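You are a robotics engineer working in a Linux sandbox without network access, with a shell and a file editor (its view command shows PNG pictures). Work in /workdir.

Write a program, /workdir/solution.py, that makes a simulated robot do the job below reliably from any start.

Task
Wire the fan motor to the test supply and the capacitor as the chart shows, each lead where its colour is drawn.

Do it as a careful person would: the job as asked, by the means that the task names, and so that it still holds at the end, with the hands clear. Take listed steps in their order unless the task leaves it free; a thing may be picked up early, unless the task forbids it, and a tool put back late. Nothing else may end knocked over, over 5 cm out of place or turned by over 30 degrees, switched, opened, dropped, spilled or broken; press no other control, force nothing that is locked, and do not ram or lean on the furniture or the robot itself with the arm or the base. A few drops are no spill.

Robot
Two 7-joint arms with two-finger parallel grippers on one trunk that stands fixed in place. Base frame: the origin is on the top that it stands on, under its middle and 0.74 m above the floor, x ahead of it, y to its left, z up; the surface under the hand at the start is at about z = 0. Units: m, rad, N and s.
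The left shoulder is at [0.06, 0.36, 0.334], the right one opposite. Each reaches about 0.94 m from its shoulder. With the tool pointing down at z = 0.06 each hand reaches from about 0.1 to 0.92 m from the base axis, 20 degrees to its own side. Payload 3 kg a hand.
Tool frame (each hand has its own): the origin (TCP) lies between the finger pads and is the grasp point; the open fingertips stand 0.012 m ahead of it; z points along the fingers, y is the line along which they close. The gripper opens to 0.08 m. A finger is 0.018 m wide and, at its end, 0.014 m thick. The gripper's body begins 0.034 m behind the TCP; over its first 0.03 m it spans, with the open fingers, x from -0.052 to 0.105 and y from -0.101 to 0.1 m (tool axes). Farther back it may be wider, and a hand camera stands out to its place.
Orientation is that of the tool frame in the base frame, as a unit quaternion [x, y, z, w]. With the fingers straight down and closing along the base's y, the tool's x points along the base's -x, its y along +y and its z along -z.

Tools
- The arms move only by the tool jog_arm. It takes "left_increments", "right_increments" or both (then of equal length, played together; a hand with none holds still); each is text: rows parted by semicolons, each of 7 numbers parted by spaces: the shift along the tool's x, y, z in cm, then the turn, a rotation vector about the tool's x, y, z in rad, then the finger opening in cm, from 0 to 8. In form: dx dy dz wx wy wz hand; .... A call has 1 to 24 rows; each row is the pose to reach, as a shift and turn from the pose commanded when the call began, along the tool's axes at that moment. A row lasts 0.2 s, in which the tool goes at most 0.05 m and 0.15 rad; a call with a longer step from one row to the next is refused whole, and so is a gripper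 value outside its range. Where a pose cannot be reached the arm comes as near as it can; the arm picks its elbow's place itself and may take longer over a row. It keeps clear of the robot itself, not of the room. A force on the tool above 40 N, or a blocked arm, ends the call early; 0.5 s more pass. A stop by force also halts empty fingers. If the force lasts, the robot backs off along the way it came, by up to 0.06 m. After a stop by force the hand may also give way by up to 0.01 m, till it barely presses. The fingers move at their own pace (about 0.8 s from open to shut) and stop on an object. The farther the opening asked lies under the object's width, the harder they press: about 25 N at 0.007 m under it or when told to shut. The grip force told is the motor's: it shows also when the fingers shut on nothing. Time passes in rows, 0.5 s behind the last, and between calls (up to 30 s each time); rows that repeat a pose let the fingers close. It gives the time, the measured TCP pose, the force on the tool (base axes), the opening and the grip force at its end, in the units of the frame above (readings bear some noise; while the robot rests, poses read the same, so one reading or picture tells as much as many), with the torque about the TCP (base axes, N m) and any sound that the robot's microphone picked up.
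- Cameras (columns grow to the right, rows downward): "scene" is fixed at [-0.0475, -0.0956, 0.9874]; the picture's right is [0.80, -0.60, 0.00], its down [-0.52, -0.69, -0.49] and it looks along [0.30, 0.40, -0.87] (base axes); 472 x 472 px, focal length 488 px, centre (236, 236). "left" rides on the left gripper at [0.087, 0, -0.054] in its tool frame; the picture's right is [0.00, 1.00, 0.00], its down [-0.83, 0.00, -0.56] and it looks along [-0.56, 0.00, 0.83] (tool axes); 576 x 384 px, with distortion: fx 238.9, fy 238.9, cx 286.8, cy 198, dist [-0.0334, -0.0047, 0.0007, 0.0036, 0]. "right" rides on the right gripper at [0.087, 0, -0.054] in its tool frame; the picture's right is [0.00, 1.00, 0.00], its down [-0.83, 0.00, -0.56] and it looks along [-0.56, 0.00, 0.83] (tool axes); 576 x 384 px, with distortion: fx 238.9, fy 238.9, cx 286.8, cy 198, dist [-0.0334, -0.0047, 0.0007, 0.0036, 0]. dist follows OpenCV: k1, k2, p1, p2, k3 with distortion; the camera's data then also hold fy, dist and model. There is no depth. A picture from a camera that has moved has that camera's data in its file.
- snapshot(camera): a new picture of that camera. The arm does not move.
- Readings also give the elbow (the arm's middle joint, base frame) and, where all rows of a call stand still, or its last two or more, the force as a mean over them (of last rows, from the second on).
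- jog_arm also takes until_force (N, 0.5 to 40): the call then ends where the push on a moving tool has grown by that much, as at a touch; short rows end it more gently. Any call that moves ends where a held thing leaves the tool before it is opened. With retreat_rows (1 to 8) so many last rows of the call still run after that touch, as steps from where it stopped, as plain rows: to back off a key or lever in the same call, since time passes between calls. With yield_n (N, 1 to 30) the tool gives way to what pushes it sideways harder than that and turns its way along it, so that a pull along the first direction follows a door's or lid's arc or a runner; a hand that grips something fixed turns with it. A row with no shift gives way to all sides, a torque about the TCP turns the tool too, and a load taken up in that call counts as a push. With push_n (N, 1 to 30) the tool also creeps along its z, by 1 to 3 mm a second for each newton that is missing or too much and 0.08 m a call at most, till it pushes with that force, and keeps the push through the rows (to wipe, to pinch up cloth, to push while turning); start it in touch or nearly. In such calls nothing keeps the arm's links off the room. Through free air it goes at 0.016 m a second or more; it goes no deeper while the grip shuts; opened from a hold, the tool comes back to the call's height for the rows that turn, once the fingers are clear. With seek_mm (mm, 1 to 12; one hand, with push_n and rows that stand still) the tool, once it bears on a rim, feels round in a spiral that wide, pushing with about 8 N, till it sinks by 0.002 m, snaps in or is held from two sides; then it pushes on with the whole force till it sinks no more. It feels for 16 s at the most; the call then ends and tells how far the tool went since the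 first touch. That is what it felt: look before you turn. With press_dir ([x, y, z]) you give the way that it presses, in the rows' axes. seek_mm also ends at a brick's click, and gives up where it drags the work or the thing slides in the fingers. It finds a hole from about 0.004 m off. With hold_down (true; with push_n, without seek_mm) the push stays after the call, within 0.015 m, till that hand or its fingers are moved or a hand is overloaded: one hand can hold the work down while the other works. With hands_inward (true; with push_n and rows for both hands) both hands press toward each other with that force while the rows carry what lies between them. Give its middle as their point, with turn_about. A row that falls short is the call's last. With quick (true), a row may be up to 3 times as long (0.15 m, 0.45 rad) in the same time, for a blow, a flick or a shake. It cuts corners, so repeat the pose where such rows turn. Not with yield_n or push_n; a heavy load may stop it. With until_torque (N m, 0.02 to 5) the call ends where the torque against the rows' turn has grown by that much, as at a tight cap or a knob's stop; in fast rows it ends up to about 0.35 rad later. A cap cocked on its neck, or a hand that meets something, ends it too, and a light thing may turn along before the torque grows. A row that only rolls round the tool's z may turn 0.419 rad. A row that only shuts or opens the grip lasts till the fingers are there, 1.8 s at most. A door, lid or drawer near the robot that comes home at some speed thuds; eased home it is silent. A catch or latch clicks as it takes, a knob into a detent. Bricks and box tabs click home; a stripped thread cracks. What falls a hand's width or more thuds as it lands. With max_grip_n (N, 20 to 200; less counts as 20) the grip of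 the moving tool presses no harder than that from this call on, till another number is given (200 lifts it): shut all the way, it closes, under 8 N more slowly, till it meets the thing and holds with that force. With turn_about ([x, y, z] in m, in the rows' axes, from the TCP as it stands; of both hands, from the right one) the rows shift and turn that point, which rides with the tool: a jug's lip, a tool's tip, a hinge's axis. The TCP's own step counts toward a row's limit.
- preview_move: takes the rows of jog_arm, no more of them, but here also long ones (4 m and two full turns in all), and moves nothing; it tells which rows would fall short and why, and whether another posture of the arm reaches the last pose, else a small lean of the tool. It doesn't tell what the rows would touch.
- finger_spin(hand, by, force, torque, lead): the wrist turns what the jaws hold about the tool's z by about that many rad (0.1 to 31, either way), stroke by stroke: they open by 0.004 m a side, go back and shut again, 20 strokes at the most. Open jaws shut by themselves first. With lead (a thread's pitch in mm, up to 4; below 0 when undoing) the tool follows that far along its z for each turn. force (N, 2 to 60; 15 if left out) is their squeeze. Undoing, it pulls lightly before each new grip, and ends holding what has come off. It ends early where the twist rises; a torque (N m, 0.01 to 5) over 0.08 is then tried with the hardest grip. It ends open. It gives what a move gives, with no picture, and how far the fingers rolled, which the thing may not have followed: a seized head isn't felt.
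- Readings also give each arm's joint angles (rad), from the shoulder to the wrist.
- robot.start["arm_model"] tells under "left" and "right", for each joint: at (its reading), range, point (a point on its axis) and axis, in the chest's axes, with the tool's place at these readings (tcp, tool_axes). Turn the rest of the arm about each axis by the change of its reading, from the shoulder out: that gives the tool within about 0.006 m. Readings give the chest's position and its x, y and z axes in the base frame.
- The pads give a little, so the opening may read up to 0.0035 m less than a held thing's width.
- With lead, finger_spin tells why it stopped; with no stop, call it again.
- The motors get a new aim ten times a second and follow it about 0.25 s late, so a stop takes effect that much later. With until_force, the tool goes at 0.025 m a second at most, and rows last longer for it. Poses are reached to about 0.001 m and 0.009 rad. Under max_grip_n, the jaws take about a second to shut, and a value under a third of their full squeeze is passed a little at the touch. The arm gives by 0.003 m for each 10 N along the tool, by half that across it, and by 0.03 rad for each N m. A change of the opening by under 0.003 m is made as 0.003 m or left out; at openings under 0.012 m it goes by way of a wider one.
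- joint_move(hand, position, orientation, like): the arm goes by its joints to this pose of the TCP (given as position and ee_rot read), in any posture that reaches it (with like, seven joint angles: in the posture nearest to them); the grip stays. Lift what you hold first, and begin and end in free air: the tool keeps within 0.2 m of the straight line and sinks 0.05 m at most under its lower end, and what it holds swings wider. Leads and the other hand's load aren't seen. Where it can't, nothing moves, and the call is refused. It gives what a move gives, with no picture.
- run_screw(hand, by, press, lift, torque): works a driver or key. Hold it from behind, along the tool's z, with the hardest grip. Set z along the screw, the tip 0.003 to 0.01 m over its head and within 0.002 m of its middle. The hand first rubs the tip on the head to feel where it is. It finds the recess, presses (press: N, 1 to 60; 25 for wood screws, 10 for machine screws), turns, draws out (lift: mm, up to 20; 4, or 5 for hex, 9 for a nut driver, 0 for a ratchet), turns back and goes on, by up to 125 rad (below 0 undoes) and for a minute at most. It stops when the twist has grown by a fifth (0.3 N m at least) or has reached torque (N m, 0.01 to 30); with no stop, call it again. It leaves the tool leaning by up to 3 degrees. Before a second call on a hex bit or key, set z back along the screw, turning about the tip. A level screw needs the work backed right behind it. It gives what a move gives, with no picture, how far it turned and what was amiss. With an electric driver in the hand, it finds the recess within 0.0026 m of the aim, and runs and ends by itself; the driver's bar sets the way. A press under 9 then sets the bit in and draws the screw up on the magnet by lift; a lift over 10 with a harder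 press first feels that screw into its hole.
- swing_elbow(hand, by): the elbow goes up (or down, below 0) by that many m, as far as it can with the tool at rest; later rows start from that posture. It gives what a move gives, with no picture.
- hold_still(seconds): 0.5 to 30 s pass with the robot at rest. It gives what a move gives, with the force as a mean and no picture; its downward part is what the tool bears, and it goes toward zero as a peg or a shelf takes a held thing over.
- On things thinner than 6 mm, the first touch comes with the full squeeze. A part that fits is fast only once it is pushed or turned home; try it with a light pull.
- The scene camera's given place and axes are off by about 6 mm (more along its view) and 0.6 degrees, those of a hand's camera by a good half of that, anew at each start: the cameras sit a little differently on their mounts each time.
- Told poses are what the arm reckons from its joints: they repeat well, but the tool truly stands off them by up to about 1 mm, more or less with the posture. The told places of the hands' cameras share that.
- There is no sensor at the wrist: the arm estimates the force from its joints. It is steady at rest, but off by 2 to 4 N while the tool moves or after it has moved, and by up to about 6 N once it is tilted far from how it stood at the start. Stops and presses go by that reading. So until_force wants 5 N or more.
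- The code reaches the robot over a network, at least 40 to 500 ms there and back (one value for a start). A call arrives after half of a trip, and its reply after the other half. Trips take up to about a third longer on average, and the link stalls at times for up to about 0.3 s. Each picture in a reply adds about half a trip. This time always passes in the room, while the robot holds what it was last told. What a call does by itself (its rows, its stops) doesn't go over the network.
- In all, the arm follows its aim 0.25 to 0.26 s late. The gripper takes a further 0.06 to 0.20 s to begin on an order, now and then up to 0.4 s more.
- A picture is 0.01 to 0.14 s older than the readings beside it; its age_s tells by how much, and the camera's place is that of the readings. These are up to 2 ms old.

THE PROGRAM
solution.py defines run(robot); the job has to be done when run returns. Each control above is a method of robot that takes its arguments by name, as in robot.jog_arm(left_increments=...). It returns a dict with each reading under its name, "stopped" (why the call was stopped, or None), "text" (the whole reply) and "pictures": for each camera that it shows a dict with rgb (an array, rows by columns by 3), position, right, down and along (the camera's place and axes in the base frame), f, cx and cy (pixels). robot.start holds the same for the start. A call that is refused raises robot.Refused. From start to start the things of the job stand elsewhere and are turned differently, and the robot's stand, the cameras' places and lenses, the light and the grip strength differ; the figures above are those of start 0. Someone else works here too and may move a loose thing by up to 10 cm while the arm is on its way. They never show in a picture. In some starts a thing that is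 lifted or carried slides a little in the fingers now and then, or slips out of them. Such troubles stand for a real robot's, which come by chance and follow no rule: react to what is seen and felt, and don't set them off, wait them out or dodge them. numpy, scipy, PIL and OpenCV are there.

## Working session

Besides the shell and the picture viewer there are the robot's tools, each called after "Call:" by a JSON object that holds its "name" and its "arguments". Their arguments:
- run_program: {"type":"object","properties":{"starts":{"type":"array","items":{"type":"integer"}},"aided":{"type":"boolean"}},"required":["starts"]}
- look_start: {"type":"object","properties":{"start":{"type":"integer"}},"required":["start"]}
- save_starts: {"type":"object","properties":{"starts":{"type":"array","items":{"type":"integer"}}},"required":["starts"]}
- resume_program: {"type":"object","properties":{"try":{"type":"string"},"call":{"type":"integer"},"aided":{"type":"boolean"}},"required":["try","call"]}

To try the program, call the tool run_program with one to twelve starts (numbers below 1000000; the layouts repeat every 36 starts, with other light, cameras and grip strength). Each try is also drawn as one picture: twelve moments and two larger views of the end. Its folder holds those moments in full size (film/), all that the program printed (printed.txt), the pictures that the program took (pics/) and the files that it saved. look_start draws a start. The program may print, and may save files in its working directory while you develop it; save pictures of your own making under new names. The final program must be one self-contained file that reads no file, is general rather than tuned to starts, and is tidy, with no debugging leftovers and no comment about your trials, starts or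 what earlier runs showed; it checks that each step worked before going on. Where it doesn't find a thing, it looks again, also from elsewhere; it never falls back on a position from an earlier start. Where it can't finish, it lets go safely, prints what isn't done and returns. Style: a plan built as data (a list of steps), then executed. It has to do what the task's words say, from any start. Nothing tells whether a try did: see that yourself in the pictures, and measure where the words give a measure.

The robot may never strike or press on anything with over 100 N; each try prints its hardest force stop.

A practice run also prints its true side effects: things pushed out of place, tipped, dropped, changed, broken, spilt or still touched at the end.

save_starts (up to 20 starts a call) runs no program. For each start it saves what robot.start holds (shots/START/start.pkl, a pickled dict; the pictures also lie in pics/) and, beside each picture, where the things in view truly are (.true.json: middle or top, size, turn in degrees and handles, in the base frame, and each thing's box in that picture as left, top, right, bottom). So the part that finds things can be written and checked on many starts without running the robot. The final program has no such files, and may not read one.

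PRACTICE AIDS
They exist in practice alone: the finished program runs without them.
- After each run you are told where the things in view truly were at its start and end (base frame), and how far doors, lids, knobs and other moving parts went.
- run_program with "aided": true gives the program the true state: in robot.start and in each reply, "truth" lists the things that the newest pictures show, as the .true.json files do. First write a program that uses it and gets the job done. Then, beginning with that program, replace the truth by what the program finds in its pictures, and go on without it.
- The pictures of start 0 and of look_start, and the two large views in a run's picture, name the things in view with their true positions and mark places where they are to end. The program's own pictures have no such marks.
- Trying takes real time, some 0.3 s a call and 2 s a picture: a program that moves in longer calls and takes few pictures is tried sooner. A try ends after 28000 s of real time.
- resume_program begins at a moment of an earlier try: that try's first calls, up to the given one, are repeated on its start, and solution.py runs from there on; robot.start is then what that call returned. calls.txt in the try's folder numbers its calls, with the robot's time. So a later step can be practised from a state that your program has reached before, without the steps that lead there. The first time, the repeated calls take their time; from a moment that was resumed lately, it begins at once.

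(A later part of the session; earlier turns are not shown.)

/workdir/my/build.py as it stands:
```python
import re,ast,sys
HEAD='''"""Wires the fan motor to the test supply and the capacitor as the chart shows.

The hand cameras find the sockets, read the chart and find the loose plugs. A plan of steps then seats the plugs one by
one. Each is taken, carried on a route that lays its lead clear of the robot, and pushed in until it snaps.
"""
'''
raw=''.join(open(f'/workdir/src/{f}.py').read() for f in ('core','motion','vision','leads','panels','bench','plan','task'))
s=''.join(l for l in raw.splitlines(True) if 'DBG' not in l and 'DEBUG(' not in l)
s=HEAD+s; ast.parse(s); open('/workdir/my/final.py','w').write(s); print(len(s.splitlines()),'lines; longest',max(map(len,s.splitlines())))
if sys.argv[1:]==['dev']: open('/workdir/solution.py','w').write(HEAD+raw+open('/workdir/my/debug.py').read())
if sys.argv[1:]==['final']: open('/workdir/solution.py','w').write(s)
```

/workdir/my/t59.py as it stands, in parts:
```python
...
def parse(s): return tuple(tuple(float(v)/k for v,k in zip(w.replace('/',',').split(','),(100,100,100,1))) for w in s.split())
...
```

```bash
cd /workdir && python my/build.py final && wc solution.py && grep -n "PATIENCE\|DBG\|PIN_HOLDS" solution.py | head -20 && python -c "import ast;ast.parse(open('solution.py').read())" && diff -r src bak/src_066 && echo same
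```

```text
1892 lines; longest 120
 1892 12404 99343 solution.py
1242:PIN_HOLDS = [Hold(flip, np.radians(pitch), -0.013, 0.005) for flip, pitch in ((0, -20), (0, 0), (1, -15), (1, 0))]
1401:            found = self.ways_to_plug(plug, list(product(HANDS, PIN_HOLDS)), SKEWS)
1558:PATIENCE = 3000  # seconds after which nothing new is begun
1850:        while self.tries < TRIES and step.socket not in self.bench.seated and self.body.state["time_s"] < PATIENCE:
same
```

```bash
cd /workdir && cat src/plan.py | head -150; ls runs | tail -20
```

```text
# ---------------------------------------------------------------- planning

# A way to hold a lead: with the camera over the cable (flip 0) or over the pin (flip 1), the fingers leaning toward the
# pin by pitch, so far back from the plug's front, their tips reaching so far below its axis. A hold on the cable has a
# site: its spot (x, y, yaw) in the plug's frame.
Hold = namedtuple("Hold", "flip pitch back dip site", defaults=[None])
# A way to take or set a plug: the tool's poses on the way in, the fingers' opening, postures for the first pose, their
# costs, and the frames that the plug is to pass before.
Way = namedtuple("Way", "hand hold plug poses opening postures costs via", defaults=[()])
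# A way to take a plug, a way to set it, and the postures from above the plug to before its goal.
Route = namedtuple("Route", "take put path cost")

PLUG_HOLDS = [Hold(flip, np.radians(pitch), back, 0.004)
              for flip, pitches in ((0, (0, 5, 10, 18, 25, 31)), (1, (0, 6, 11, 20, 35)))
              for pitch in pitches for back in (0.012, 0.016, 0.02, 0.022, 0.024)]
TIGHT_HOLDS = [Hold(1, np.radians(pitch), back, dip)
               for pitch in range(4, 15, 2) for back in (0.012, 0.015, 0.018, 0.021) for dip in (0, 0.004)]
MOVE_HOLDS = [Hold(flip, np.radians(pitch), back, 0.004)
              for flip, pitches in ((0, (-40, -20, 0, 20)), (1, (-15, 0, 20, 40)))
              for pitch in pitches for back in (0.012, 0.022)]
PIN_HOLDS = [Hold(flip, np.radians(pitch), -0.013, 0.005) for flip, pitch in ((0, -20), (0, 0), (1, -15), (1, 0))]
CABLE_HOLDS = [Hold(flip, np.radians(pitch), 0.0, 0.0058) for flip in (0, 1) for pitch in (0, 15, -15)]
ROLLS = np.radians([0] + [side * roll for roll in (10, 15, 20, 25, 30, 40, 46) for side in (-1, 1)])
# Ways into a socket: the hold, the plug's roll, the gap at which the pin starts, and how much farther forward the plug
# is held till its pin is in the hole. That makes room for the hand where a socket stands close to the left arm's foot.
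ENTRIES = list(product(PLUG_HOLDS, ROLLS, (0.004, 0.0075, 0.011), [0]))
TIGHT_ENTRIES = list(product(TIGHT_HOLDS, np.radians(range(-48, 49, 4)), [0.004], [0.01]))
SKEWS = (0.0, -0.25, 0.25, -0.55, 0.55)
WIDE, OPEN, AJAR = 0.034, 0.026, 0.018
HOVER, LOW, HANGING = 0.06, 0.035, 0.43
# What a plug passes on its way to a socket: x and y from the socket's panel, height, and yaw, nod and roll in degrees.
# A lead's first plug is lifted till the lead hangs free, and comes down to the motor with the lead laid out behind it.
FROM_RIGHT = ((-0.045, -0.52, HANGING, 90), (-0.045, -0.45, 0.33, 90), (-0.04, -0.35, 0.19, 75),
              (-0.025, -0.27, 0.1, 15), (-0.025, -0.19, 0.08, 0))
FROM_LEFT = ((-0.04, 0.37, HANGING, -60), (-0.025, 0.16, 0.11, 0))
# The second plug first feeds the slack in between the capacitor and the motor, where it is off the left arm's foot.
FEEDING = ((-0.12, -0.055, 0.035, 260), (-0.09, 0, 0.06, 270), (-0.05, 0.03, 0.07, 315))
# Where the foot is close, the first plug dips for the wrist to turn over and passes it pin down; no slack is fed.
ROUND_FOOT = (FROM_RIGHT[0], (-0.065, -0.64, HANGING, 85), (-0.06, -0.58, 0.33, 85), (-0.035, -0.49, 0.18, 70),
              (0, -0.44, 0.03, 30), (0, -0.4, 0.03, 15, 8), (0.01, -0.35, 0.09, 0, 12, -5),
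              (0, -0.27, 0.11, -5, 22, -11), (0.05, -0.2, 0.11, 0, 12, -9), (0.035, -0.125, 0.095, 15, 18, -12),
              (-0.018, -0.104, 0.085, 25, 28, -17), (-0.033, -0.085, 0.078, 28, 27, -16))
BESIDE_FOOT = ((-0.06, -0.07, 0.06, 315),)
TO_SUPPLY = ((-0.03, 0.09, 0.08, 0),)
# Beside which panel a lead is put aside: where it is lifted to, and where its plug is laid.
ASIDE = {CAPACITOR: ((0.09, -0.25, HANGING, 60), (0.22, -0.11, HALF, 60)),
         SUPPLY: ((0.09, 0.22, HANGING, -60), (0.23, 0.14, HALF, -60))}
LANES = grid(np.arange(-0.08, 0.6, 0.02), np.arange(-0.14, 1.0, 0.02), [0.0])
STAGES = grid(np.arange(0.02, 0.45, 0.025), np.arange(-0.04, 0.92, 0.025), np.arange(-4, 5) * PI / 6)
STAGE_OUTLINE = np.array([(PIN, 0), (-BODY / 2, 0), (-BODY - BOOT, 0), (-0.08, 0)])


def grasp(frame, hold):
    """The tool's pose that holds a plug."""
    origin, axes = frame
    if hold.site:
        origin, axes = origin + axes @ [*hold.site[:2], 0], axes @ turn(2, hold.site[2])
    rise = 0.012 * np.cos(hold.pitch) + 0.009 * abs(np.sin(hold.pitch)) - hold.dip
    return (origin + axes @ [-hold.back - rise * np.tan(hold.pitch), 0, rise],
            axes @ turn(1, -hold.pitch) @ DOWN @ turn(2, PI * hold.flip))


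def held_frame(pose, hold):
    """The frame of a plug that the tool holds."""
    position, axes = grasp((np.zeros(3), np.eye(3)), hold)
    return pose[0] - pose[1] @ axes.T @ position, pose[1] @ axes.T


def tightness(own, room):
    """A cost for small gaps between the tool and the robot or the room."""
    return 2 * np.exp(-own.clip(0) / 0.008) + 2 * np.exp(-room.clip(0) / 0.004) + BARRED * ((own < 0) | (room < 0.0005))


class Planner:
    """Finds routes for the plugs. It shuns the tool's poses at which something has gone wrong."""

    def __init__(self, body, bench):
        self.body, self.bench = body, bench
        self.failures = []
        self.lanes = None

    def doubt(self, pose):
        return sum(8 * np.exp(-(norm(pose[0] - position) / 0.025) ** 2 - (angle_between(pose[1], axes) / 0.3) ** 2)
                   for position, axes in self.failures)

    def way(self, hand, hold, plug, poses, opening, cost):
        body = self.body
        with body.alone(hand):
            q = body.postures(hand, poses[0])
            if not len(q):
                return []
            passed = [between(a, b, share) for a, b in zip(poses, poses[1:]) for share in (0, 0.5, 1)]
            paths, lost = body.track(hand, q, passed)
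            costs = body.strain(hand, paths.reshape(-1, 7)).reshape(len(q), -1).max(1) + BARRED * lost
        costs += cost + (hand == "right") + self.doubt(poses[-1])
        fit = costs < BARRED
        return [Way(hand, hold, plug, poses, opening, q[fit], costs[fit])] if fit.any() else []

    def station(self, panel, x, y, z, yaw, nod=0, roll=0):
        axes = Rotation.from_euler("ZYX", (yaw, nod, roll), degrees=True).as_matrix()
        return np.r_[self.bench.panels[panel] + (x, y), z], axes

    def cramped(self):
        """Whether the panels stand so close to the left arm's foot that the hand barely passes between."""
        return bool(self.bench.panels[MOTOR, 0] - self.body.arms["left"].shoulder[0] < 0.175)

    def approach(self, socket):
        """The frames that a plug is to pass on its way to a socket."""
        panel, partner = PANEL_OF[socket], self.bench.partner(socket)
        from_right, to_capacitor = (ROUND_FOOT, BESIDE_FOOT) if self.cramped() else (FROM_RIGHT, FEEDING)
        to_motor = FROM_LEFT if PANEL_OF[partner] == SUPPLY else from_right
        stations = {SUPPLY: TO_SUPPLY, CAPACITOR: to_capacitor, MOTOR: to_motor}[panel]
        if panel == MOTOR and partner in self.bench.seated:
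            stations = stations[-1:]
        return [self.station(panel, *station) for station in stations]

    def ways_to_socket(self, socket):
        self.bench.set_clutter(*self.bench.plugs(self.bench.chart[socket]))
        entries = ENTRIES
        if self.cramped():
            past_foot = PANEL_OF[self.bench.partner(socket)] == CAPACITOR
            entries = [(hold, *rest) for hold, *rest in entries
                       if hold.flip and not (past_foot and (hold.back > 0.016 or hold.pitch > 0.5))]
        return self.ways_in(socket, entries) or self.ways_in(socket, TIGHT_ENTRIES)

    def ways_in(self, socket, options):
        """The best ways to push a plug into a socket, a few for each kind of hold."""
        mouth, paths, passed = self.bench.mouth(socket), [], []
        for hold, roll, gap, ahead in options:
            home = grasp((mouth, turn(0, roll)), hold)
            before = shifted(home, (ahead - PIN - gap) * EX)
            paths.append([shifted(before, 0.035 * EZ), before, home])
            passed += paths[-1][:2] + [shifted(home, 0.002 * EX)]
        own, room = np.hstack([self.body.tool_clearance(passed[i:i + 999], AJAR) for i in range(0, len(passed), 999)])
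        costs = (tightness(own, room) + 2 * ramp(own, 0.005, 0.002) + BARRED * (own < 0.0015)).reshape(-1, 3).max(1)
        costs += [roll ** 2 + 4 * (abs(roll) > 0.75) + 110 * (0.011 - gap) + 30 * abs(hold.back - 0.016)
                  + 150 * (0.004 - hold.dip) for hold, roll, gap, _ in options]
        ways, tried = [], set()
        for i in np.argsort(costs)[:(costs < BARRED).sum()]:
            hold, roll, _, ahead = options[i]
            for hand in HANDS:
                alike = sum((way.hand, way.hold[:2]) == (hand, hold[:2]) for way in ways)
                if (hand, hold[:2], roll) not in tried and alike < 2:
                    tried.add((hand, hold[:2], roll))
                    ways += self.way(hand, hold._replace(back=hold.back - ahead), None, paths[i], AJAR, costs[i])
        return [way._replace(via=self.approach(socket)) for way in ways]

    def snag(self, plug, pose, opening):
064_start317
064_start334
065_start226
065_start243
065_start245
065_start262
065_start279
065_start281
065_start298
065_start315
065_start317
065_start334
065_start351
065_start353
066_start226
066_start243
066_start262
066_start281
066_start317
066_start353
```

Call:
{"name": "run_program", "arguments": {"starts": [384,385,386,387,388,389,390,391,392,393,394,395]}}

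```text
start 384: the program ran to its end; ended at 1057 s after 340 calls; force stops 0; side effects: none; picture: runs/067_start384/film.png
truly, at the start (base frame, m): red patch lead middle [0.428, 0.911, 0.003]; red plug middle [0.378, 0.809, 0.007], turned 167.0 degrees; red plug middle [0.428, 0.797, 0.007], turned 167.0 degrees; yellow patch lead middle [0.177, -0.004, 0.004]; yellow plug middle [0.15, 0.112, 0.007], turned 2.0 degrees; yellow plug middle [0.215, 0.102, 0.008], turned -4.0 degrees; blue patch lead middle [0.213, 0.034, 0.003]; blue plug middle [0.264, 0.137, 0.007], turned -37.0 degrees; blue plug middle [0.304, 0.101, 0.007], turned -38.0 degrees
truly, at the end (base frame, m): black patch lead middle [0.142, 0.584, 0.019]; black plug middle [0.248, 0.55, 0.042], turned -90.0 degrees; black plug middle [0.248, 0.625, 0.042], turned -90.0 degrees; red patch lead middle [0.145, 0.585, 0.022]; red plug middle [0.248, 0.51, 0.042], turned -90.0 degrees; red plug middle [0.248, 0.665, 0.042], turned -90.0 degrees; yellow patch lead middle [0.221, 0.357, 0.023]; yellow plug middle [0.248, 0.245, 0.042], turned -90.0 degrees; yellow plug middle [0.247, 0.47, 0.042], turned -90.0 degrees; blue patch lead middle [0.215, 0.317, 0.019]; blue plug middle [0.248, 0.205, 0.042], turned -89.0 degrees; blue plug middle [0.248, 0.43, 0.042], turned -90.0 degrees
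All four leads are plugged in as the chart shows.

start 385: the program ran to its end; ended at 1000 s after 308 calls; force stops 0; side effects: none; picture: runs/067_start385/film.png
truly, at the start (base frame, m): black patch lead middle [0.189, 0.694, 0.003]; black plug middle [0.156, 0.586, 0.007], turned 176.0 degrees; black plug middle [0.208, 0.582, 0.007], turned 176.0 degrees; red patch lead middle [0.342, 0.816, 0.003]; red plug middle [0.309, 0.707, 0.007], turned 176.0 degrees; red plug middle [0.361, 0.704, 0.007], turned 176.0 degrees; yellow patch lead middle [0.247, -0.04, 0.003]; yellow plug middle [0.172, 0.047, 0.007], turned 27.0 degrees; yellow plug middle [0.22, 0.07, 0.007], turned 27.0 degrees; blue patch lead middle [0.338, -0.076, 0.004]
truly, at the end (base frame, m): black patch lead middle [0.142, 0.533, 0.019]; black plug middle [0.248, 0.5, 0.042], turned -90.0 degrees; black plug middle [0.248, 0.575, 0.042], turned -90.0 degrees; red patch lead middle [0.145, 0.535, 0.023]; red plug middle [0.248, 0.46, 0.042], turned -90.0 degrees; red plug middle [0.248, 0.615, 0.042], turned -90.0 degrees; yellow patch lead middle [0.213, 0.302, 0.024]; yellow plug middle [0.248, 0.195, 0.042], turned -90.0 degrees; yellow plug middle [0.248, 0.42, 0.042], turned -90.0 degrees; blue patch lead middle [0.21, 0.269, 0.016]; blue plug middle [0.248, 0.155, 0.042], turned -90.0 degrees; blue plug middle [0.248, 0.38, 0.042], turned -90.0 degrees
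All four leads are plugged in as the chart shows.

start 386: the program ran to its end; ended at 1047 s after 326 calls; force stops 0; side effects: none; picture: runs/067_start386/film.png
truly, at the start (base frame, m): black patch lead middle [0.124, 0.765, 0.003]; black plug middle [0.165, 0.658, 0.007], turned -146.0 degrees; black plug middle [0.208, 0.688, 0.007], turned -146.0 degrees; red patch lead middle [0.363, 0.914, 0.003]; red plug middle [0.319, 0.809, 0.007], turned 170.0 degrees; red plug middle [0.37, 0.801, 0.007], turned 170.0 degrees; yellow patch lead middle [0.216, 0.124, 0.003]; yellow plug middle [0.145, 0.213, 0.007], turned 25.0 degrees; yellow plug middle [0.192, 0.235, 0.007], turned 25.0 degrees; blue patch lead middle [0.375, 0.032, 0.003]; blue plug middle [0.365, 0.145, 0.007], turned -8.0 degrees; blue plug middle [0.416, 0.139, 0.007], turned -8.0 degrees
truly, at the end (base frame, m): black patch lead middle [0.141, 0.584, 0.019]; black plug middle [0.248, 0.55, 0.042], turned -90.0 degrees; black plug middle [0.248, 0.625, 0.042], turned -90.0 degrees; red patch lead middle [0.144, 0.584, 0.023]; red plug middle [0.248, 0.51, 0.042], turned -90.0 degrees; red plug middle [0.248, 0.665, 0.042], turned -89.0 degrees; yellow patch lead middle [0.222, 0.357, 0.03]; yellow plug middle [0.248, 0.245, 0.042], turned -90.0 degrees; yellow plug middle [0.247, 0.47, 0.042], turned -90.0 degrees; blue patch lead middle [0.212, 0.32, 0.019]; blue plug middle [0.248, 0.205, 0.042], turned -89.0 degrees; blue plug middle [0.248, 0.43, 0.042], turned -90.0 degrees
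All four leads are plugged in as the chart shows.

start 387: the program ran to its end; ended at 1189 s after 416 calls; force stops 0; side effects: none; picture: runs/067_start387/film.png
truly, at the start (base frame, m): black patch lead middle [-0.022, 0.818, 0.003]; black plug middle [-0.007, 0.706, 0.007], turned -159.0 degrees; black plug middle [0.041, 0.724, 0.007], turned -159.0 degrees; red patch lead middle [0.2, 0.869, 0.003]; red plug middle [0.132, 0.778, 0.007], turned 156.0 degrees; red plug middle [0.179, 0.757, 0.007], turned 156.0 degrees; yellow patch lead middle [0.013, 0.126, 0.003]; yellow plug middle [0.057, 0.231, 0.007], turned -36.0 degrees; yellow plug middle [0.099, 0.2, 0.007], turned -36.0 degrees; blue patch lead middle [0.308, 0.058, 0.003]; blue plug middle [0.301, 0.172, 0.007], turned -10.0 degrees; blue plug middle [0.353, 0.163, 0.007], turned -10.0 degrees
truly, at the end (base frame, m): black patch lead middle [0.092, 0.632, 0.019]; black plug middle [0.198, 0.6, 0.042], turned -90.0 degrees; black plug middle [0.198, 0.675, 0.042], turned -90.0 degrees; red patch lead middle [0.095, 0.633, 0.022]; red plug middle [0.198, 0.56, 0.042], turned -90.0 degrees; red plug middle [0.198, 0.715, 0.042], turned -90.0 degrees; yellow patch lead middle [0.178, 0.398, 0.017]; yellow plug middle [0.198, 0.295, 0.042], turned -90.0 degrees; yellow plug middle [0.198, 0.52, 0.042], turned -90.0 degrees; blue patch lead middle [0.18, 0.362, 0.022]; blue plug middle [0.198, 0.255, 0.042], turned -90.0 degrees; blue plug middle [0.198, 0.48, 0.042], turned -90.0 degrees
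All four leads are plugged in as the chart shows.

start 388: the program ran to its end; ended at 1117 s after 354 calls; force stops 0; side effects: none; picture: runs/067_start388/film.png
truly, at the start (base frame, m): black patch lead middle [0.081, 0.731, 0.003]; black plug middle [0.13, 0.628, 0.007], turned -142.0 degrees; black plug middle [0.171, 0.66, 0.007], turned -142.0 degrees; red patch lead middle [0.333, 0.844, 0.003]; red plug middle [0.264, 0.753, 0.007], turned 156.0 degrees; red plug middle [0.312, 0.732, 0.007], turned 156.0 degrees; yellow patch lead middle [0.198, 0.031, 0.003]; yellow plug middle [0.131, 0.123, 0.007], turned 23.0 degrees; yellow plug middle [0.179, 0.143, 0.007], turned 23.0 degrees; blue patch lead middle [0.425, -0.019, 0.003]; blue plug middle [0.365, 0.077, 0.007], turned 19.0 degrees; blue plug middle [0.414, 0.094, 0.007], turned 19.0 degrees
truly, at the end (base frame, m): black patch lead middle [0.142, 0.583, 0.019]; black plug middle [0.248, 0.55, 0.042], turned -90.0 degrees; black plug middle [0.248, 0.625, 0.042], turned -90.0 degrees; red patch lead middle [0.145, 0.585, 0.022]; red plug middle [0.248, 0.51, 0.042], turned -90.0 degrees; red plug middle [0.248, 0.665, 0.042], turned -90.0 degrees; yellow patch lead middle [0.221, 0.357, 0.022]; yellow plug middle [0.248, 0.245, 0.042], turned -90.0 degrees; yellow plug middle [0.248, 0.47, 0.042], turned -90.0 degrees; blue patch lead middle [0.211, 0.32, 0.018]; blue plug middle [0.248, 0.205, 0.042], turned -90.0 degrees; blue plug middle [0.248, 0.43, 0.042], turned -90.0 degrees
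the left arm was stopped: stopped (left hand): the arm was blocked (arm near the robot's body); the commanded pose is now the measured one
All four leads are plugged in as the chart shows.

start 389: the program ran to its end; ended at 1348 s after 512 calls; force stops 0; side effects: none; picture: runs/067_start389/film.png
truly, at the start (base frame, m): black patch lead middle [0.08, 0.871, 0.003]; black plug middle [0.067, 0.758, 0.007], turned -174.0 degrees; black plug middle [0.118, 0.764, 0.007], turned -174.0 degrees; red patch lead middle [0.206, 0.931, 0.003]; red plug middle [0.191, 0.818, 0.007], turned -174.0 degrees; red plug middle [0.243, 0.823, 0.007], turned -174.0 degrees; yellow patch lead middle [0.004, 0.125, 0.003]; yellow plug middle [-0.009, 0.238, 0.007], turned -6.0 degrees; yellow plug middle [0.042, 0.233, 0.007], turned -6.0 degrees; blue patch lead middle [0.24, 0.055, 0.003]; blue plug middle [0.206, 0.164, 0.007], turned 4.0 degrees; blue plug middle [0.258, 0.168, 0.007], turned 4.0 degrees
truly, at the end (base frame, m): black patch lead middle [0.091, 0.637, 0.019]; black plug middle [0.198, 0.6, 0.042], turned -90.0 degrees; black plug middle [0.198, 0.675, 0.042], turned -90.0 degrees; red patch lead middle [0.095, 0.635, 0.022]; red plug middle [0.198, 0.56, 0.042], turned -90.0 degrees; red plug middle [0.198, 0.715, 0.042], turned -90.0 degrees; yellow patch lead middle [0.252, 0.435, 0.034]; yellow plug middle [0.306, 0.419, 0.008], turned -124.0 degrees; blue patch lead middle [0.185, 0.361, 0.02]; blue plug middle [0.198, 0.255, 0.042], turned -90.0 degrees; blue plug middle [0.198, 0.48, 0.042], turned -90.0 degrees
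the left arm did not keep to its way
there is no way to take the yellow lead to LINK
there is no way to take the yellow lead to LINK
there is no way to take the yellow lead to LINK
there is no way to take the yellow lead to LINK
there is no way to take the yellow lead to LINK
Not wired: LINK, FEED

start 390: the program ran to its end; ended at 1069 s after 369 calls; force stops 0; side effects: none; picture: runs/067_start390/film.png
truly, at the start (base frame, m): red patch lead middle [0.23, 0.876, 0.003]; red plug middle [0.271, 0.77, 0.007], turned -146.0 degrees; red plug middle [0.314, 0.799, 0.007], turned -146.0 degrees; yellow patch lead middle [0.254, -0.013, 0.004]; yellow plug middle [0.222, 0.093, 0.007], turned 28.0 degrees; blue patch lead middle [0.339, -0.002, 0.004]; blue plug middle [0.313, 0.108, 0.007], turned 2.0 degrees; blue plug middle [0.363, 0.108, 0.007], turned 4.0 degrees
truly, at the end (base frame, m): black patch lead middle [0.142, 0.583, 0.019]; black plug middle [0.248, 0.55, 0.042], turned -90.0 degrees; black plug middle [0.248, 0.625, 0.042], turned -90.0 degrees; red patch lead middle [0.145, 0.583, 0.022]; red plug middle [0.248, 0.51, 0.042], turned -90.0 degrees; red plug middle [0.248, 0.665, 0.042], turned -90.0 degrees; yellow patch lead middle [0.226, 0.356, 0.021]; yellow plug middle [0.248, 0.245, 0.042], turned -90.0 degrees; yellow plug middle [0.248, 0.47, 0.042], turned -90.0 degrees; blue patch lead middle [0.182, 0.322, 0.028]; blue plug middle [0.248, 0.205, 0.042], turned 90.0 degrees; blue plug middle [0.248, 0.43, 0.042], turned 90.0 degrees
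All four leads are plugged in as the chart shows.

start 391: the program ran to its end; ended at 943 s after 327 calls; force stops 0; side effects: none; picture: runs/067_start391/film.png
truly, at the start (base frame, m): red patch lead middle [0.411, 0.831, 0.003]; red plug middle [0.399, 0.718, 0.007], turned -173.0 degrees; red plug middle [0.45, 0.724, 0.007], turned -173.0 degrees; yellow patch lead middle [0.233, 0.071, 0.003]; yellow plug middle [0.193, 0.178, 0.007], turned 33.0 degrees; blue patch lead middle [0.29, 0.047, 0.004]; blue plug middle [0.379, 0.118, 0.007], turned -36.0 degrees
truly, at the end (base frame, m): black patch lead middle [0.141, 0.585, 0.019]; black plug middle [0.248, 0.55, 0.042], turned -90.0 degrees; black plug middle [0.248, 0.625, 0.042], turned -90.0 degrees; red patch lead middle [0.145, 0.585, 0.023]; red plug middle [0.248, 0.51, 0.042], turned -90.0 degrees; red plug middle [0.248, 0.665, 0.042], turned -90.0 degrees; yellow patch lead middle [0.222, 0.357, 0.031]; yellow plug middle [0.248, 0.245, 0.042], turned -90.0 degrees; yellow plug middle [0.248, 0.47, 0.042], turned -90.0 degrees; blue patch lead middle [0.217, 0.317, 0.02]; blue plug middle [0.248, 0.205, 0.042], turned -90.0 degrees; blue plug middle [0.247, 0.43, 0.042], turned -90.0 degrees
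All four leads are plugged in as the chart shows.

start 392: the program ran to its end; ended at 584 s after 204 calls; force stops 0; side effects: none; picture: runs/067_start392/film.png
truly, at the start (base frame, m): red patch lead middle [0.275, 0.862, 0.003]; red plug middle [0.33, 0.763, 0.007], turned -164.0 degrees; yellow patch lead middle [0.166, 0.117, 0.003]; blue patch lead middle [0.178, 0.004, 0.003]; blue plug middle [0.229, 0.106, 0.007], turned -40.0 degrees; blue plug middle [0.269, 0.073, 0.007], turned -40.0 degrees
truly, at the end (base frame, m): black patch lead middle [0.092, 0.584, 0.019]; black plug middle [0.198, 0.55, 0.042], turned -90.0 degrees; black plug middle [0.198, 0.625, 0.042], turned -90.0 degrees; red patch lead middle [0.095, 0.585, 0.022]; red plug middle [0.198, 0.51, 0.042], turned -90.0 degrees; red plug middle [0.198, 0.665, 0.042], turned -90.0 degrees; yellow patch lead middle [0.166, 0.117, 0.003]; yellow plug middle [0.157, 0.23, 0.007], turned 25.0 degrees; blue patch lead middle [0.388, -0.037, 0.004]; blue plug middle [0.242, -0.038, 0.007], turned 76.0 degrees; blue plug middle [0.421, 0.11, 0.008], turned -5.0 degrees
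no hand can get at LINK
no hand can get at START
no hand can get at LINK
no hand can get at START
Not wired: LINK, START, FEED, OUT

start 393: the program ran to its end; ended at 1252 s after 404 calls; force stops 0; side effects: none; picture: runs/067_start393/film.png
truly, at the start (base frame, m): black patch lead middle [0.249, 0.868, 0.003]; black plug middle [0.179, 0.776, 0.007], turned 156.0 degrees; black plug middle [0.23, 0.757, 0.007], turned 156.0 degrees; red patch lead middle [0.227, 0.767, 0.003]; red plug middle [0.17, 0.668, 0.007], turned 163.0 degrees; red plug middle [0.22, 0.653, 0.007], turned 163.0 degrees; yellow patch lead middle [0.087, 0.127, 0.003]; blue patch lead middle [0.16, 0.063, 0.003]; blue plug middle [0.171, 0.177, 0.007], turned -19.0 degrees; blue plug middle [0.22, 0.16, 0.007], turned -19.0 degrees
truly, at the end (base frame, m): black patch lead middle [0.141, 0.585, 0.019]; black plug middle [0.248, 0.55, 0.042], turned -90.0 degrees; black plug middle [0.247, 0.625, 0.042], turned -90.0 degrees; red patch lead middle [0.145, 0.583, 0.022]; red plug middle [0.248, 0.51, 0.042], turned -90.0 degrees; red plug middle [0.248, 0.665, 0.042], turned -90.0 degrees; yellow patch lead middle [0.221, 0.357, 0.029]; yellow plug middle [0.248, 0.245, 0.042], turned -90.0 degrees; yellow plug middle [0.248, 0.47, 0.042], turned -90.0 degrees; blue patch lead middle [0.218, 0.317, 0.019]; blue plug middle [0.248, 0.205, 0.042], turned -90.0 degrees; blue plug middle [0.248, 0.43, 0.042], turned -90.0 degrees
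All four leads are plugged in as the chart shows.

start 394: the program ran to its end; ended at 897 s after 304 calls; force stops 0; side effects: none; picture: runs/067_start394/film.png
truly, at the start (base frame, m): black patch lead middle [0.161, 0.755, 0.003]; black plug middle [0.167, 0.641, 0.007], turned -164.0 degrees; black plug middle [0.217, 0.656, 0.007], turned -164.0 degrees; red patch lead middle [0.269, 0.846, 0.003]; red plug middle [0.256, 0.733, 0.007], turned -173.0 degrees; red plug middle [0.308, 0.739, 0.007], turned -173.0 degrees; yellow patch lead middle [0.105, -0.006, 0.003]; yellow plug middle [0.145, 0.1, 0.007], turned -34.0 degrees; yellow plug middle [0.188, 0.072, 0.007], turned -34.0 degrees; blue patch lead middle [0.369, 0.015, 0.003]; blue plug middle [0.329, 0.122, 0.007], turned 7.0 degrees; blue plug middle [0.381, 0.129, 0.007], turned 7.0 degrees
truly, at the end (base frame, m): black patch lead middle [0.142, 0.583, 0.019]; black plug middle [0.248, 0.55, 0.042], turned -90.0 degrees; black plug middle [0.248, 0.625, 0.042], turned -90.0 degrees; red patch lead middle [0.145, 0.584, 0.022]; red plug middle [0.248, 0.51, 0.042], turned -90.0 degrees; red plug middle [0.248, 0.665, 0.042], turned -90.0 degrees; yellow patch lead middle [0.219, 0.357, 0.022]; yellow plug middle [0.248, 0.245, 0.042], turned -90.0 degrees; yellow plug middle [0.248, 0.47, 0.042], turned -90.0 degrees; blue patch lead middle [0.209, 0.32, 0.019]; blue plug middle [0.248, 0.205, 0.042], turned -90.0 degrees; blue plug middle [0.248, 0.43, 0.042], turned -90.0 degrees
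All four leads are plugged in as the chart shows.

start 395: the program ran to its end; ended at 982 s after 323 calls; force stops 0; side effects: none; picture: runs/067_start395/film.png
truly, at the start (base frame, m): black patch lead middle [0.195, 0.916, 0.003]; black plug middle [0.186, 0.802, 0.007], turned -171.0 degrees; black plug middle [0.237, 0.81, 0.007], turned -171.0 degrees; red patch lead middle [0.297, 0.903, 0.003]; red plug middle [0.312, 0.79, 0.007], turned -159.0 degrees; red plug middle [0.36, 0.809, 0.007], turned -159.0 degrees; blue patch lead middle [0.315, -0.03, 0.003]; blue plug middle [0.276, 0.077, 0.007], turned 7.0 degrees; blue plug middle [0.328, 0.083, 0.007], turned 7.0 degrees
truly, at the end (base frame, m): black patch lead middle [0.142, 0.584, 0.019]; black plug middle [0.248, 0.55, 0.042], turned -90.0 degrees; black plug middle [0.248, 0.625, 0.042], turned -90.0 degrees; red patch lead middle [0.145, 0.585, 0.023]; red plug middle [0.248, 0.51, 0.042], turned -90.0 degrees; red plug middle [0.248, 0.665, 0.042], turned -90.0 degrees; yellow patch lead middle [0.222, 0.357, 0.023]; yellow plug middle [0.248, 0.245, 0.042], turned -90.0 degrees; yellow plug middle [0.248, 0.47, 0.042], turned -90.0 degrees; blue patch lead middle [0.209, 0.32, 0.018]; blue plug middle [0.248, 0.205, 0.042], turned -90.0 degrees; blue plug middle [0.248, 0.43, 0.042], turned -90.0 degrees
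All four leads are plugged in as the chart shows.
```

View /workdir/runs/067_start390/film.png

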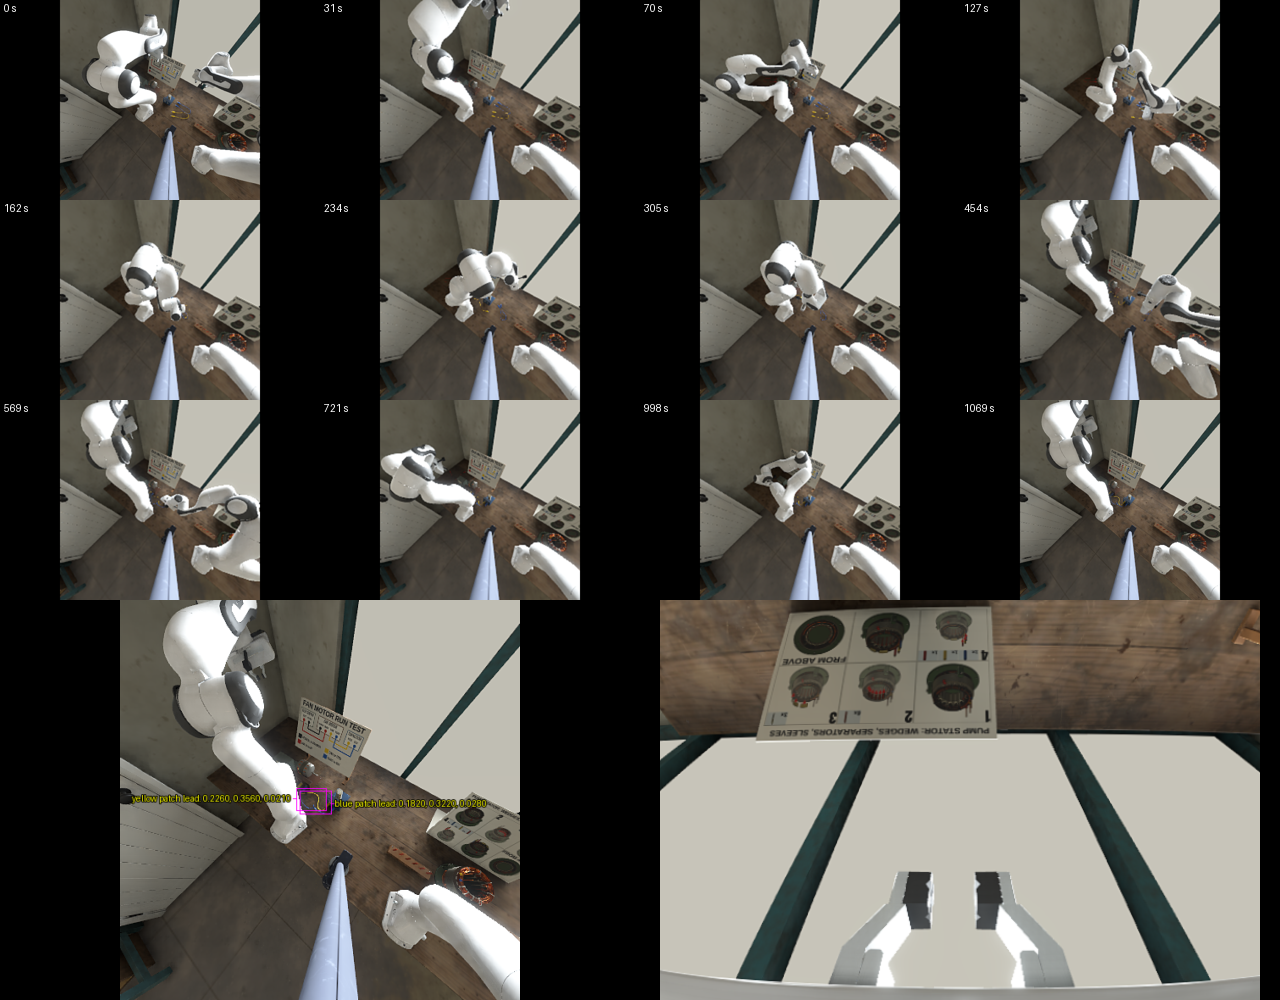

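View /workdir/runs/067_start389/film.png

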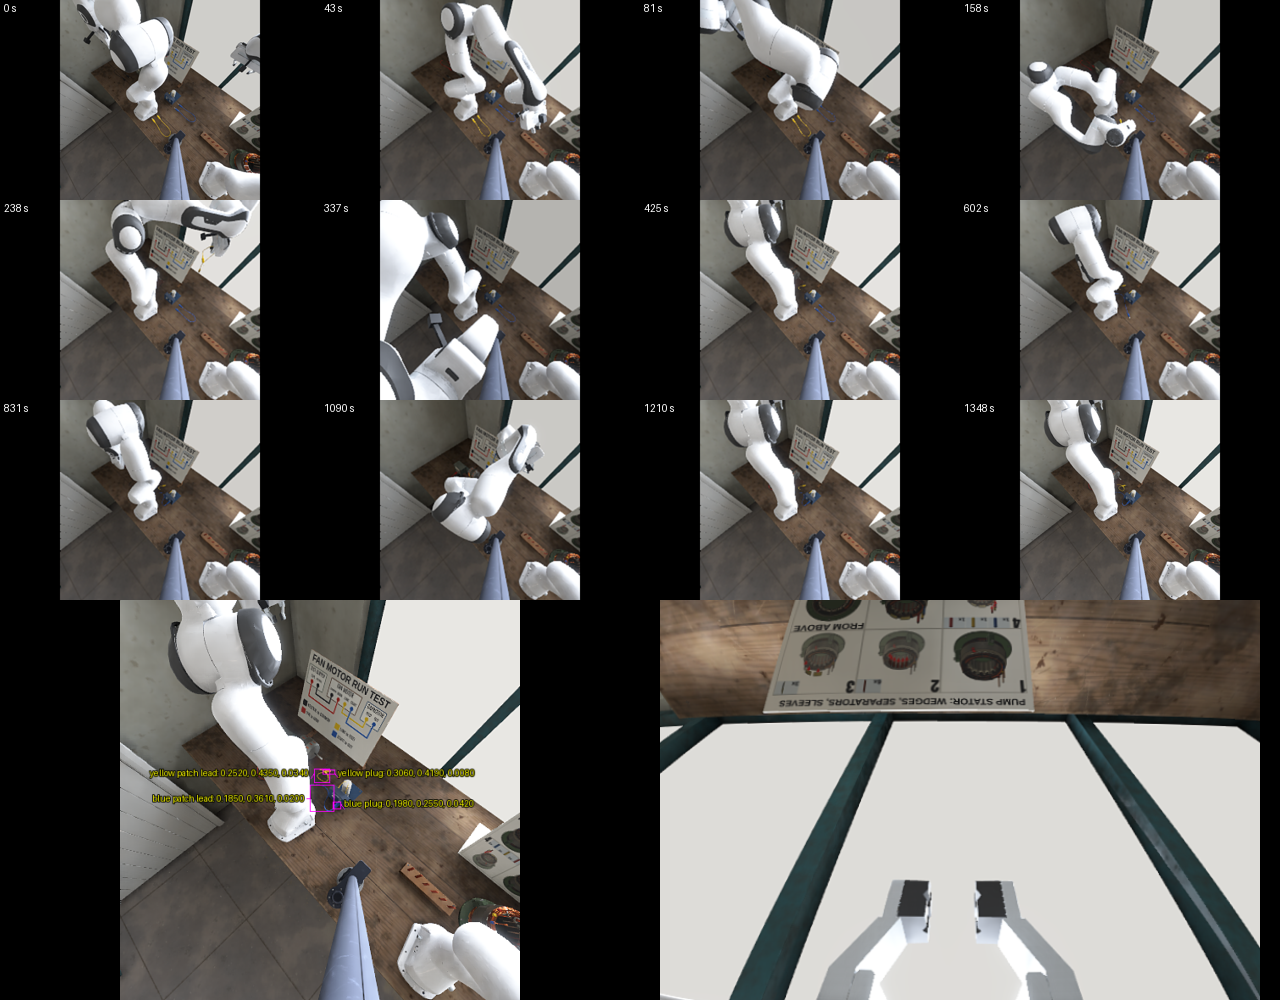

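```bash
cd /workdir && cp solution.py bak/solution_067_final.py && ls runs/067_start389 runs/067_start389/film && ls runs/067_start389/pics | wc -l && head -c 1500 runs/067_start389/calls.txt
```

```text
runs/067_start389:
calls.txt
film
film.png
pics
printed.txt
solution.py

runs/067_start389/film:
00_0s.png
01_43s.png
02_81s.png
03_158s.png
04_238s.png
05_337s.png
06_425s.png
07_602s.png
08_831s.png
09_1090s.png
10_1210s.png
11_1348s.png
128
1 1.4 s jog_arm
2 2.7 s jog_arm
3 5.6 s joint_move
4 6.8 s joint_move
5 6.9 s snapshot
6 9.0 s joint_move
7 9.0 s snapshot
8 12.0 s joint_move
9 13.2 s joint_move
10 14.5 s joint_move
11 14.6 s snapshot
12 22.8 s joint_move
13 27.3 s joint_move
14 29.8 s joint_move
15 32.4 s joint_move
16 34.2 s joint_move
17 36.6 s joint_move
18 38.0 s joint_move
19 38.0 s snapshot
20 42.9 s joint_move
21 45.5 s joint_move
22 47.4 s joint_move
23 47.5 s snapshot
24 59.3 s joint_move
25 61.6 s joint_move
26 64.6 s joint_move
27 67.4 s joint_move
28 70.1 s joint_move
29 71.5 s joint_move
30 71.6 s snapshot
31 80.6 s joint_move
32 85.3 s joint_move
33 89.4 s joint_move
34 92.7 s joint_move
35 92.8 s snapshot
36 96.1 s joint_move
37 96.2 s snapshot
38 128.6 s joint_move
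39 131.2 s joint_move
40 134.1 s joint_move
41 136.1 s joint_move
42 138.0 s joint_move
43 139.9 s joint_move
44 142.3 s joint_move
45 143.5 s joint_move
46 144.4 s jog_arm
47 144.5 s snapshot
48 147.3 s jog_arm
49 148.9 s jog_arm
50 150.0 s jog_arm
51 158.5 s jog_arm
52 161.9 s jog_arm
53 164.4 s jog_arm
54 165.4 s joint_move
55 167.1 s jog_arm
56 168.5 s jog_arm
57 169.7 s joint_move
58 171.6 s jog_arm
59 172.6 s joint_move
60 175.5 s jog_arm
61 176.6 s joint_move
62 180.0 s jog_arm
63 181.0 s joint_move
64 189.0 s jog_arm
65 195.3 s jog_arm
66 196.5 s joint_move
67 202.8 s jog_arm
68 203.8 s joint_move
69 205.8 s jog_arm
70 206.7 s jog_arm
71 207.9 s jog_arm
72 208.9 s jog_arm
73 211.3 s jog_arm
74 211.4 s snapshot
75 220.6 s 
```

```bash
cd /workdir && ls runs/067_start390/pics | grep png | tail -40 | tr '\n' ' '; echo; sed -n 75,200p runs/067_start389/calls.txt | tr '\n' ';'; ls runs/067_start389/pics | grep png | tr '\n' ' '; grep -n "did not keep" -B40 -A10 src/motion.py
```

```text
000_left.png 000_right.png 000_scene.png 004_right.png 007_left.png 012_left.png 023_left.png 029_left.png 035_left.png 039_left.png 042_left.png 047_left.png 099_left.png 107_left.png 160_left.png 164_left.png 173_left.png 181_right.png 219_left.png 228_right.png 248_left.png 253_left.png 266_left.png 269_left.png 273_left.png 307_left.png 309_left.png 312_left.png 330_left.png 333_left.png 339_left.png 381_left.png 386_left.png 402_left.png 415_left.png 
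75 220.6 s joint_move;76 223.4 s joint_move;77 223.5 s snapshot;78 229.3 s joint_move;79 229.3 s snapshot;80 238.1 s joint_move;81 241.1 s joint_move;82 243.8 s joint_move;83 250.9 s jog_arm;84 252.0 s joint_move;85 255.2 s jog_arm;86 255.3 s snapshot;87 261.0 s joint_move;88 262.8 s joint_move;89 264.4 s joint_move;90 266.1 s joint_move;91 266.2 s snapshot;92 270.9 s joint_move;93 273.4 s joint_move;94 275.4 s joint_move;95 275.4 s snapshot;96 280.4 s joint_move;97 281.9 s joint_move;98 283.6 s joint_move;99 285.3 s joint_move;100 285.3 s snapshot;101 292.1 s joint_move;102 294.3 s joint_move;103 296.5 s joint_move;104 296.5 s snapshot;105 319.9 s joint_move;106 321.9 s joint_move;107 323.9 s joint_move;108 326.1 s joint_move;109 333.2 s jog_arm;110 334.1 s jog_arm;111 334.9 s jog_arm;112 335.7 s jog_arm;113 336.5 s jog_arm;114 337.3 s jog_arm;115 338.1 s joint_move;116 342.7 s joint_move;117 344.6 s joint_move;118 346.0 s joint_move;119 347.5 s joint_move;120 347.5 s snapshot;121 357.8 s joint_move;122 361.6 s jog_arm;123 362.6 s joint_move;124 365.0 s jog_arm;125 366.1 s joint_move;126 367.2 s jog_arm;127 367.3 s snapshot;128 372.2 s joint_move;129 374.0 s joint_move;130 375.9 s joint_move;131 375.9 s snapshot;132 378.8 s joint_move;133 378.8 s snapshot;134 382.8 s joint_move;135 382.9 s snapshot;136 391.2 s joint_move;137 392.9 s joint_move;138 392.9 s snapshot;139 401.6 s joint_move;140 403.2 s joint_move;141 405.9 s joint_move;142 408.1 s joint_move;143 410.3 s joint_move;144 410.4 s snapshot;145 422.5 s joint_move;146 424.7 s joint_move;147 426.1 s joint_move;148 427.9 s joint_move;149 429.0 s joint_move;150 431.0 s joint_move;151 431.0 s snapshot;152 451.5 s joint_move;153 452.4 s jog_arm;154 452.5 s snapshot;155 455.9 s jog_arm;156 457.4 s jog_arm;157 458.4 s jog_arm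;158 462.7 s jog_arm;159 463.6 s jog_arm;160 465.0 s jog_arm;161 465.9 s jog_arm;162 468.9 s jog_arm;163 468.9 s snapshot;164 486.5 s joint_move;165 488.6 s joint_move;166 489.6 s jog_arm;167 489.6 s snapshot;168 493.0 s jog_arm;169 494.6 s jog_arm;170 495.7 s jog_arm;171 505.2 s jog_arm;172 514.6 s jog_arm;173 522.3 s jog_arm;174 530.8 s jog_arm;175 531.9 s joint_move;176 536.1 s jog_arm;177 537.2 s joint_move;178 540.8 s jog_arm;179 541.9 s joint_move;180 546.9 s jog_arm;181 548.2 s joint_move;182 549.5 s jog_arm;183 550.6 s joint_move;184 552.1 s jog_arm;185 553.3 s joint_move;186 554.8 s jog_arm;187 556.0 s joint_move;188 557.5 s jog_arm;189 558.9 s joint_move;190 561.5 s jog_arm;191 562.4 s joint_move;192 564.8 s jog_arm;193 566.0 s joint_move;194 567.4 s jog_arm;195 568.7 s joint_move;196 569.6 s jog_arm;197 571.0 s joint_move;198 572.3 s jog_arm;199 573.7 s joint_move;200 575.0 s jog_arm;000_left.png 000_right.png 000_scene.png 006_right.png 008_left.png 013_left.png 024_left.png 029_left.png 039_left.png 046_left.png 049_left.png 062_left.png 094_left.png 098_left.png 100_left.png 111_left.png 117_left.png 121_left.png 127_left.png 132_left.png 157_left.png 166_left.png 170_left.png 173_left.png 175_left.png 178_left.png 185_left.png 193_left.png 197_left.png 206_left.png 211_left.png 278_left.png 287_right.png 306_left.png 308_left.png 313_left.png 335_left.png 340_left.png 361_left.png 365_left.png 402_left.png 406_left.png 423_left.png 437_left.png 440_left.png 450_left.png 458_left.png 460_left.png 464_left.png 471_left.png 476_left.png 486_left.png 495_left.png 497_left.png 500_left.png 509_left.png 515_left.png 524_left.png 531_left.png 533_left.png 537_left.png 544_left.png 547_left.png 560_left.png 248-        """Goes round the obstacles to a posture. A leg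 that the robot refuses is gone in short steps."""
249-        for _ in range(3):
250-            begin = self.joints(hand)
251-            path = self.find_path(hand, begin, goal, 200)
252-            if path is None:
253-                legs = [self.find_path(hand, *ends, 4000) for ends in ((begin, PARKED[hand]), (PARKED[hand], goal))]
254-                if None in legs:
255-                    break
256-                path = legs[0] + legs[1]
257-            for q in path:
258-                begin = self.joints(hand)
259-                if self.wary or not self.swing(hand, q):
260-                    self.sweep(hand, np.linspace(begin, q, int(norm(q - begin) / 0.15) + 2)[1:], 20)
261-                if np.abs(self.joints(hand) - q).max() > 0.4:
262-                    break
263-            else:
264-                self.wary = False
265-                return
266-        print("DBG noway", hand, self.joints(hand).round(3).tolist(), goal.round(3).tolist(), self.width(hand))
267-        raise Trouble(f"the {hand} arm found no way")
268-
269-    def sweep(self, hand, path, force):
270-        """Takes the tool gently along a path of postures; the arm is set right before it drifts far from them.
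271-        Where that fails, it goes back and takes that part by its joints."""
272-        while len(path):
273-            begin, part = self.joints(hand), path[:PART]
274-            poses = [self.arms[hand].pose(q) for q in (begin, *part)]
275-            drift = np.abs(self.track(hand, begin[None], poses[1:])[0][0] - part).max(1)
276-            stride = np.abs(np.diff([begin, *part], axis=0))[:, :6].max(1)
277-            count = max(1, np.cumprod((drift < 0.22) & (stride < 0.25)).sum())
278-            there = self.glide(hand, *poses[1:count + 1], until_force=force)
279-            reached, path = path[count - 1], path[count:]
280-            print("DBG sweep", there, count, drift[count - 1].round(2), (self.joints(hand) - reached).round(2), self.pose(hand)[0].round(3), self.state["stopped"])
281-            if self.state["stopped"] and "robot's body" not in self.state["stopped"]:
282-                raise Trouble(f"the {hand} hand was held up on its way")
283-            astray = np.abs(self.joints(hand) - reached).max()
284-            if (not there or astray > 0.13) and not self.swing(hand, reached) and astray > 0.4:
285-                passed = np.argmin([norm(position - self.pose(hand)[0]) for position, _ in poses[:count]])
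286-                self.glide(hand, *poses[passed::-1], until_force=force)
287-                if not all(self.swing(hand, q) for q in (begin, *part[:count])):
288:                    raise Trouble(f"the {hand} arm did not keep to its way")
289-
290-    def park(self, hand):
291-        if norm(self.pose(hand)[0] - self.arms[hand].pose(PARKED[hand])[0]) > 0.02:
292-            self.travel(hand, PARKED[hand])
293-        self.resting[hand] = self.arms[hand].balls(self.joints(hand), 0.08)[0]
294-
295-    @contextmanager
296-    def alone(self, hand):
297-        """For planning: takes the other arm as parked."""
298-        idle = other(hand)
```

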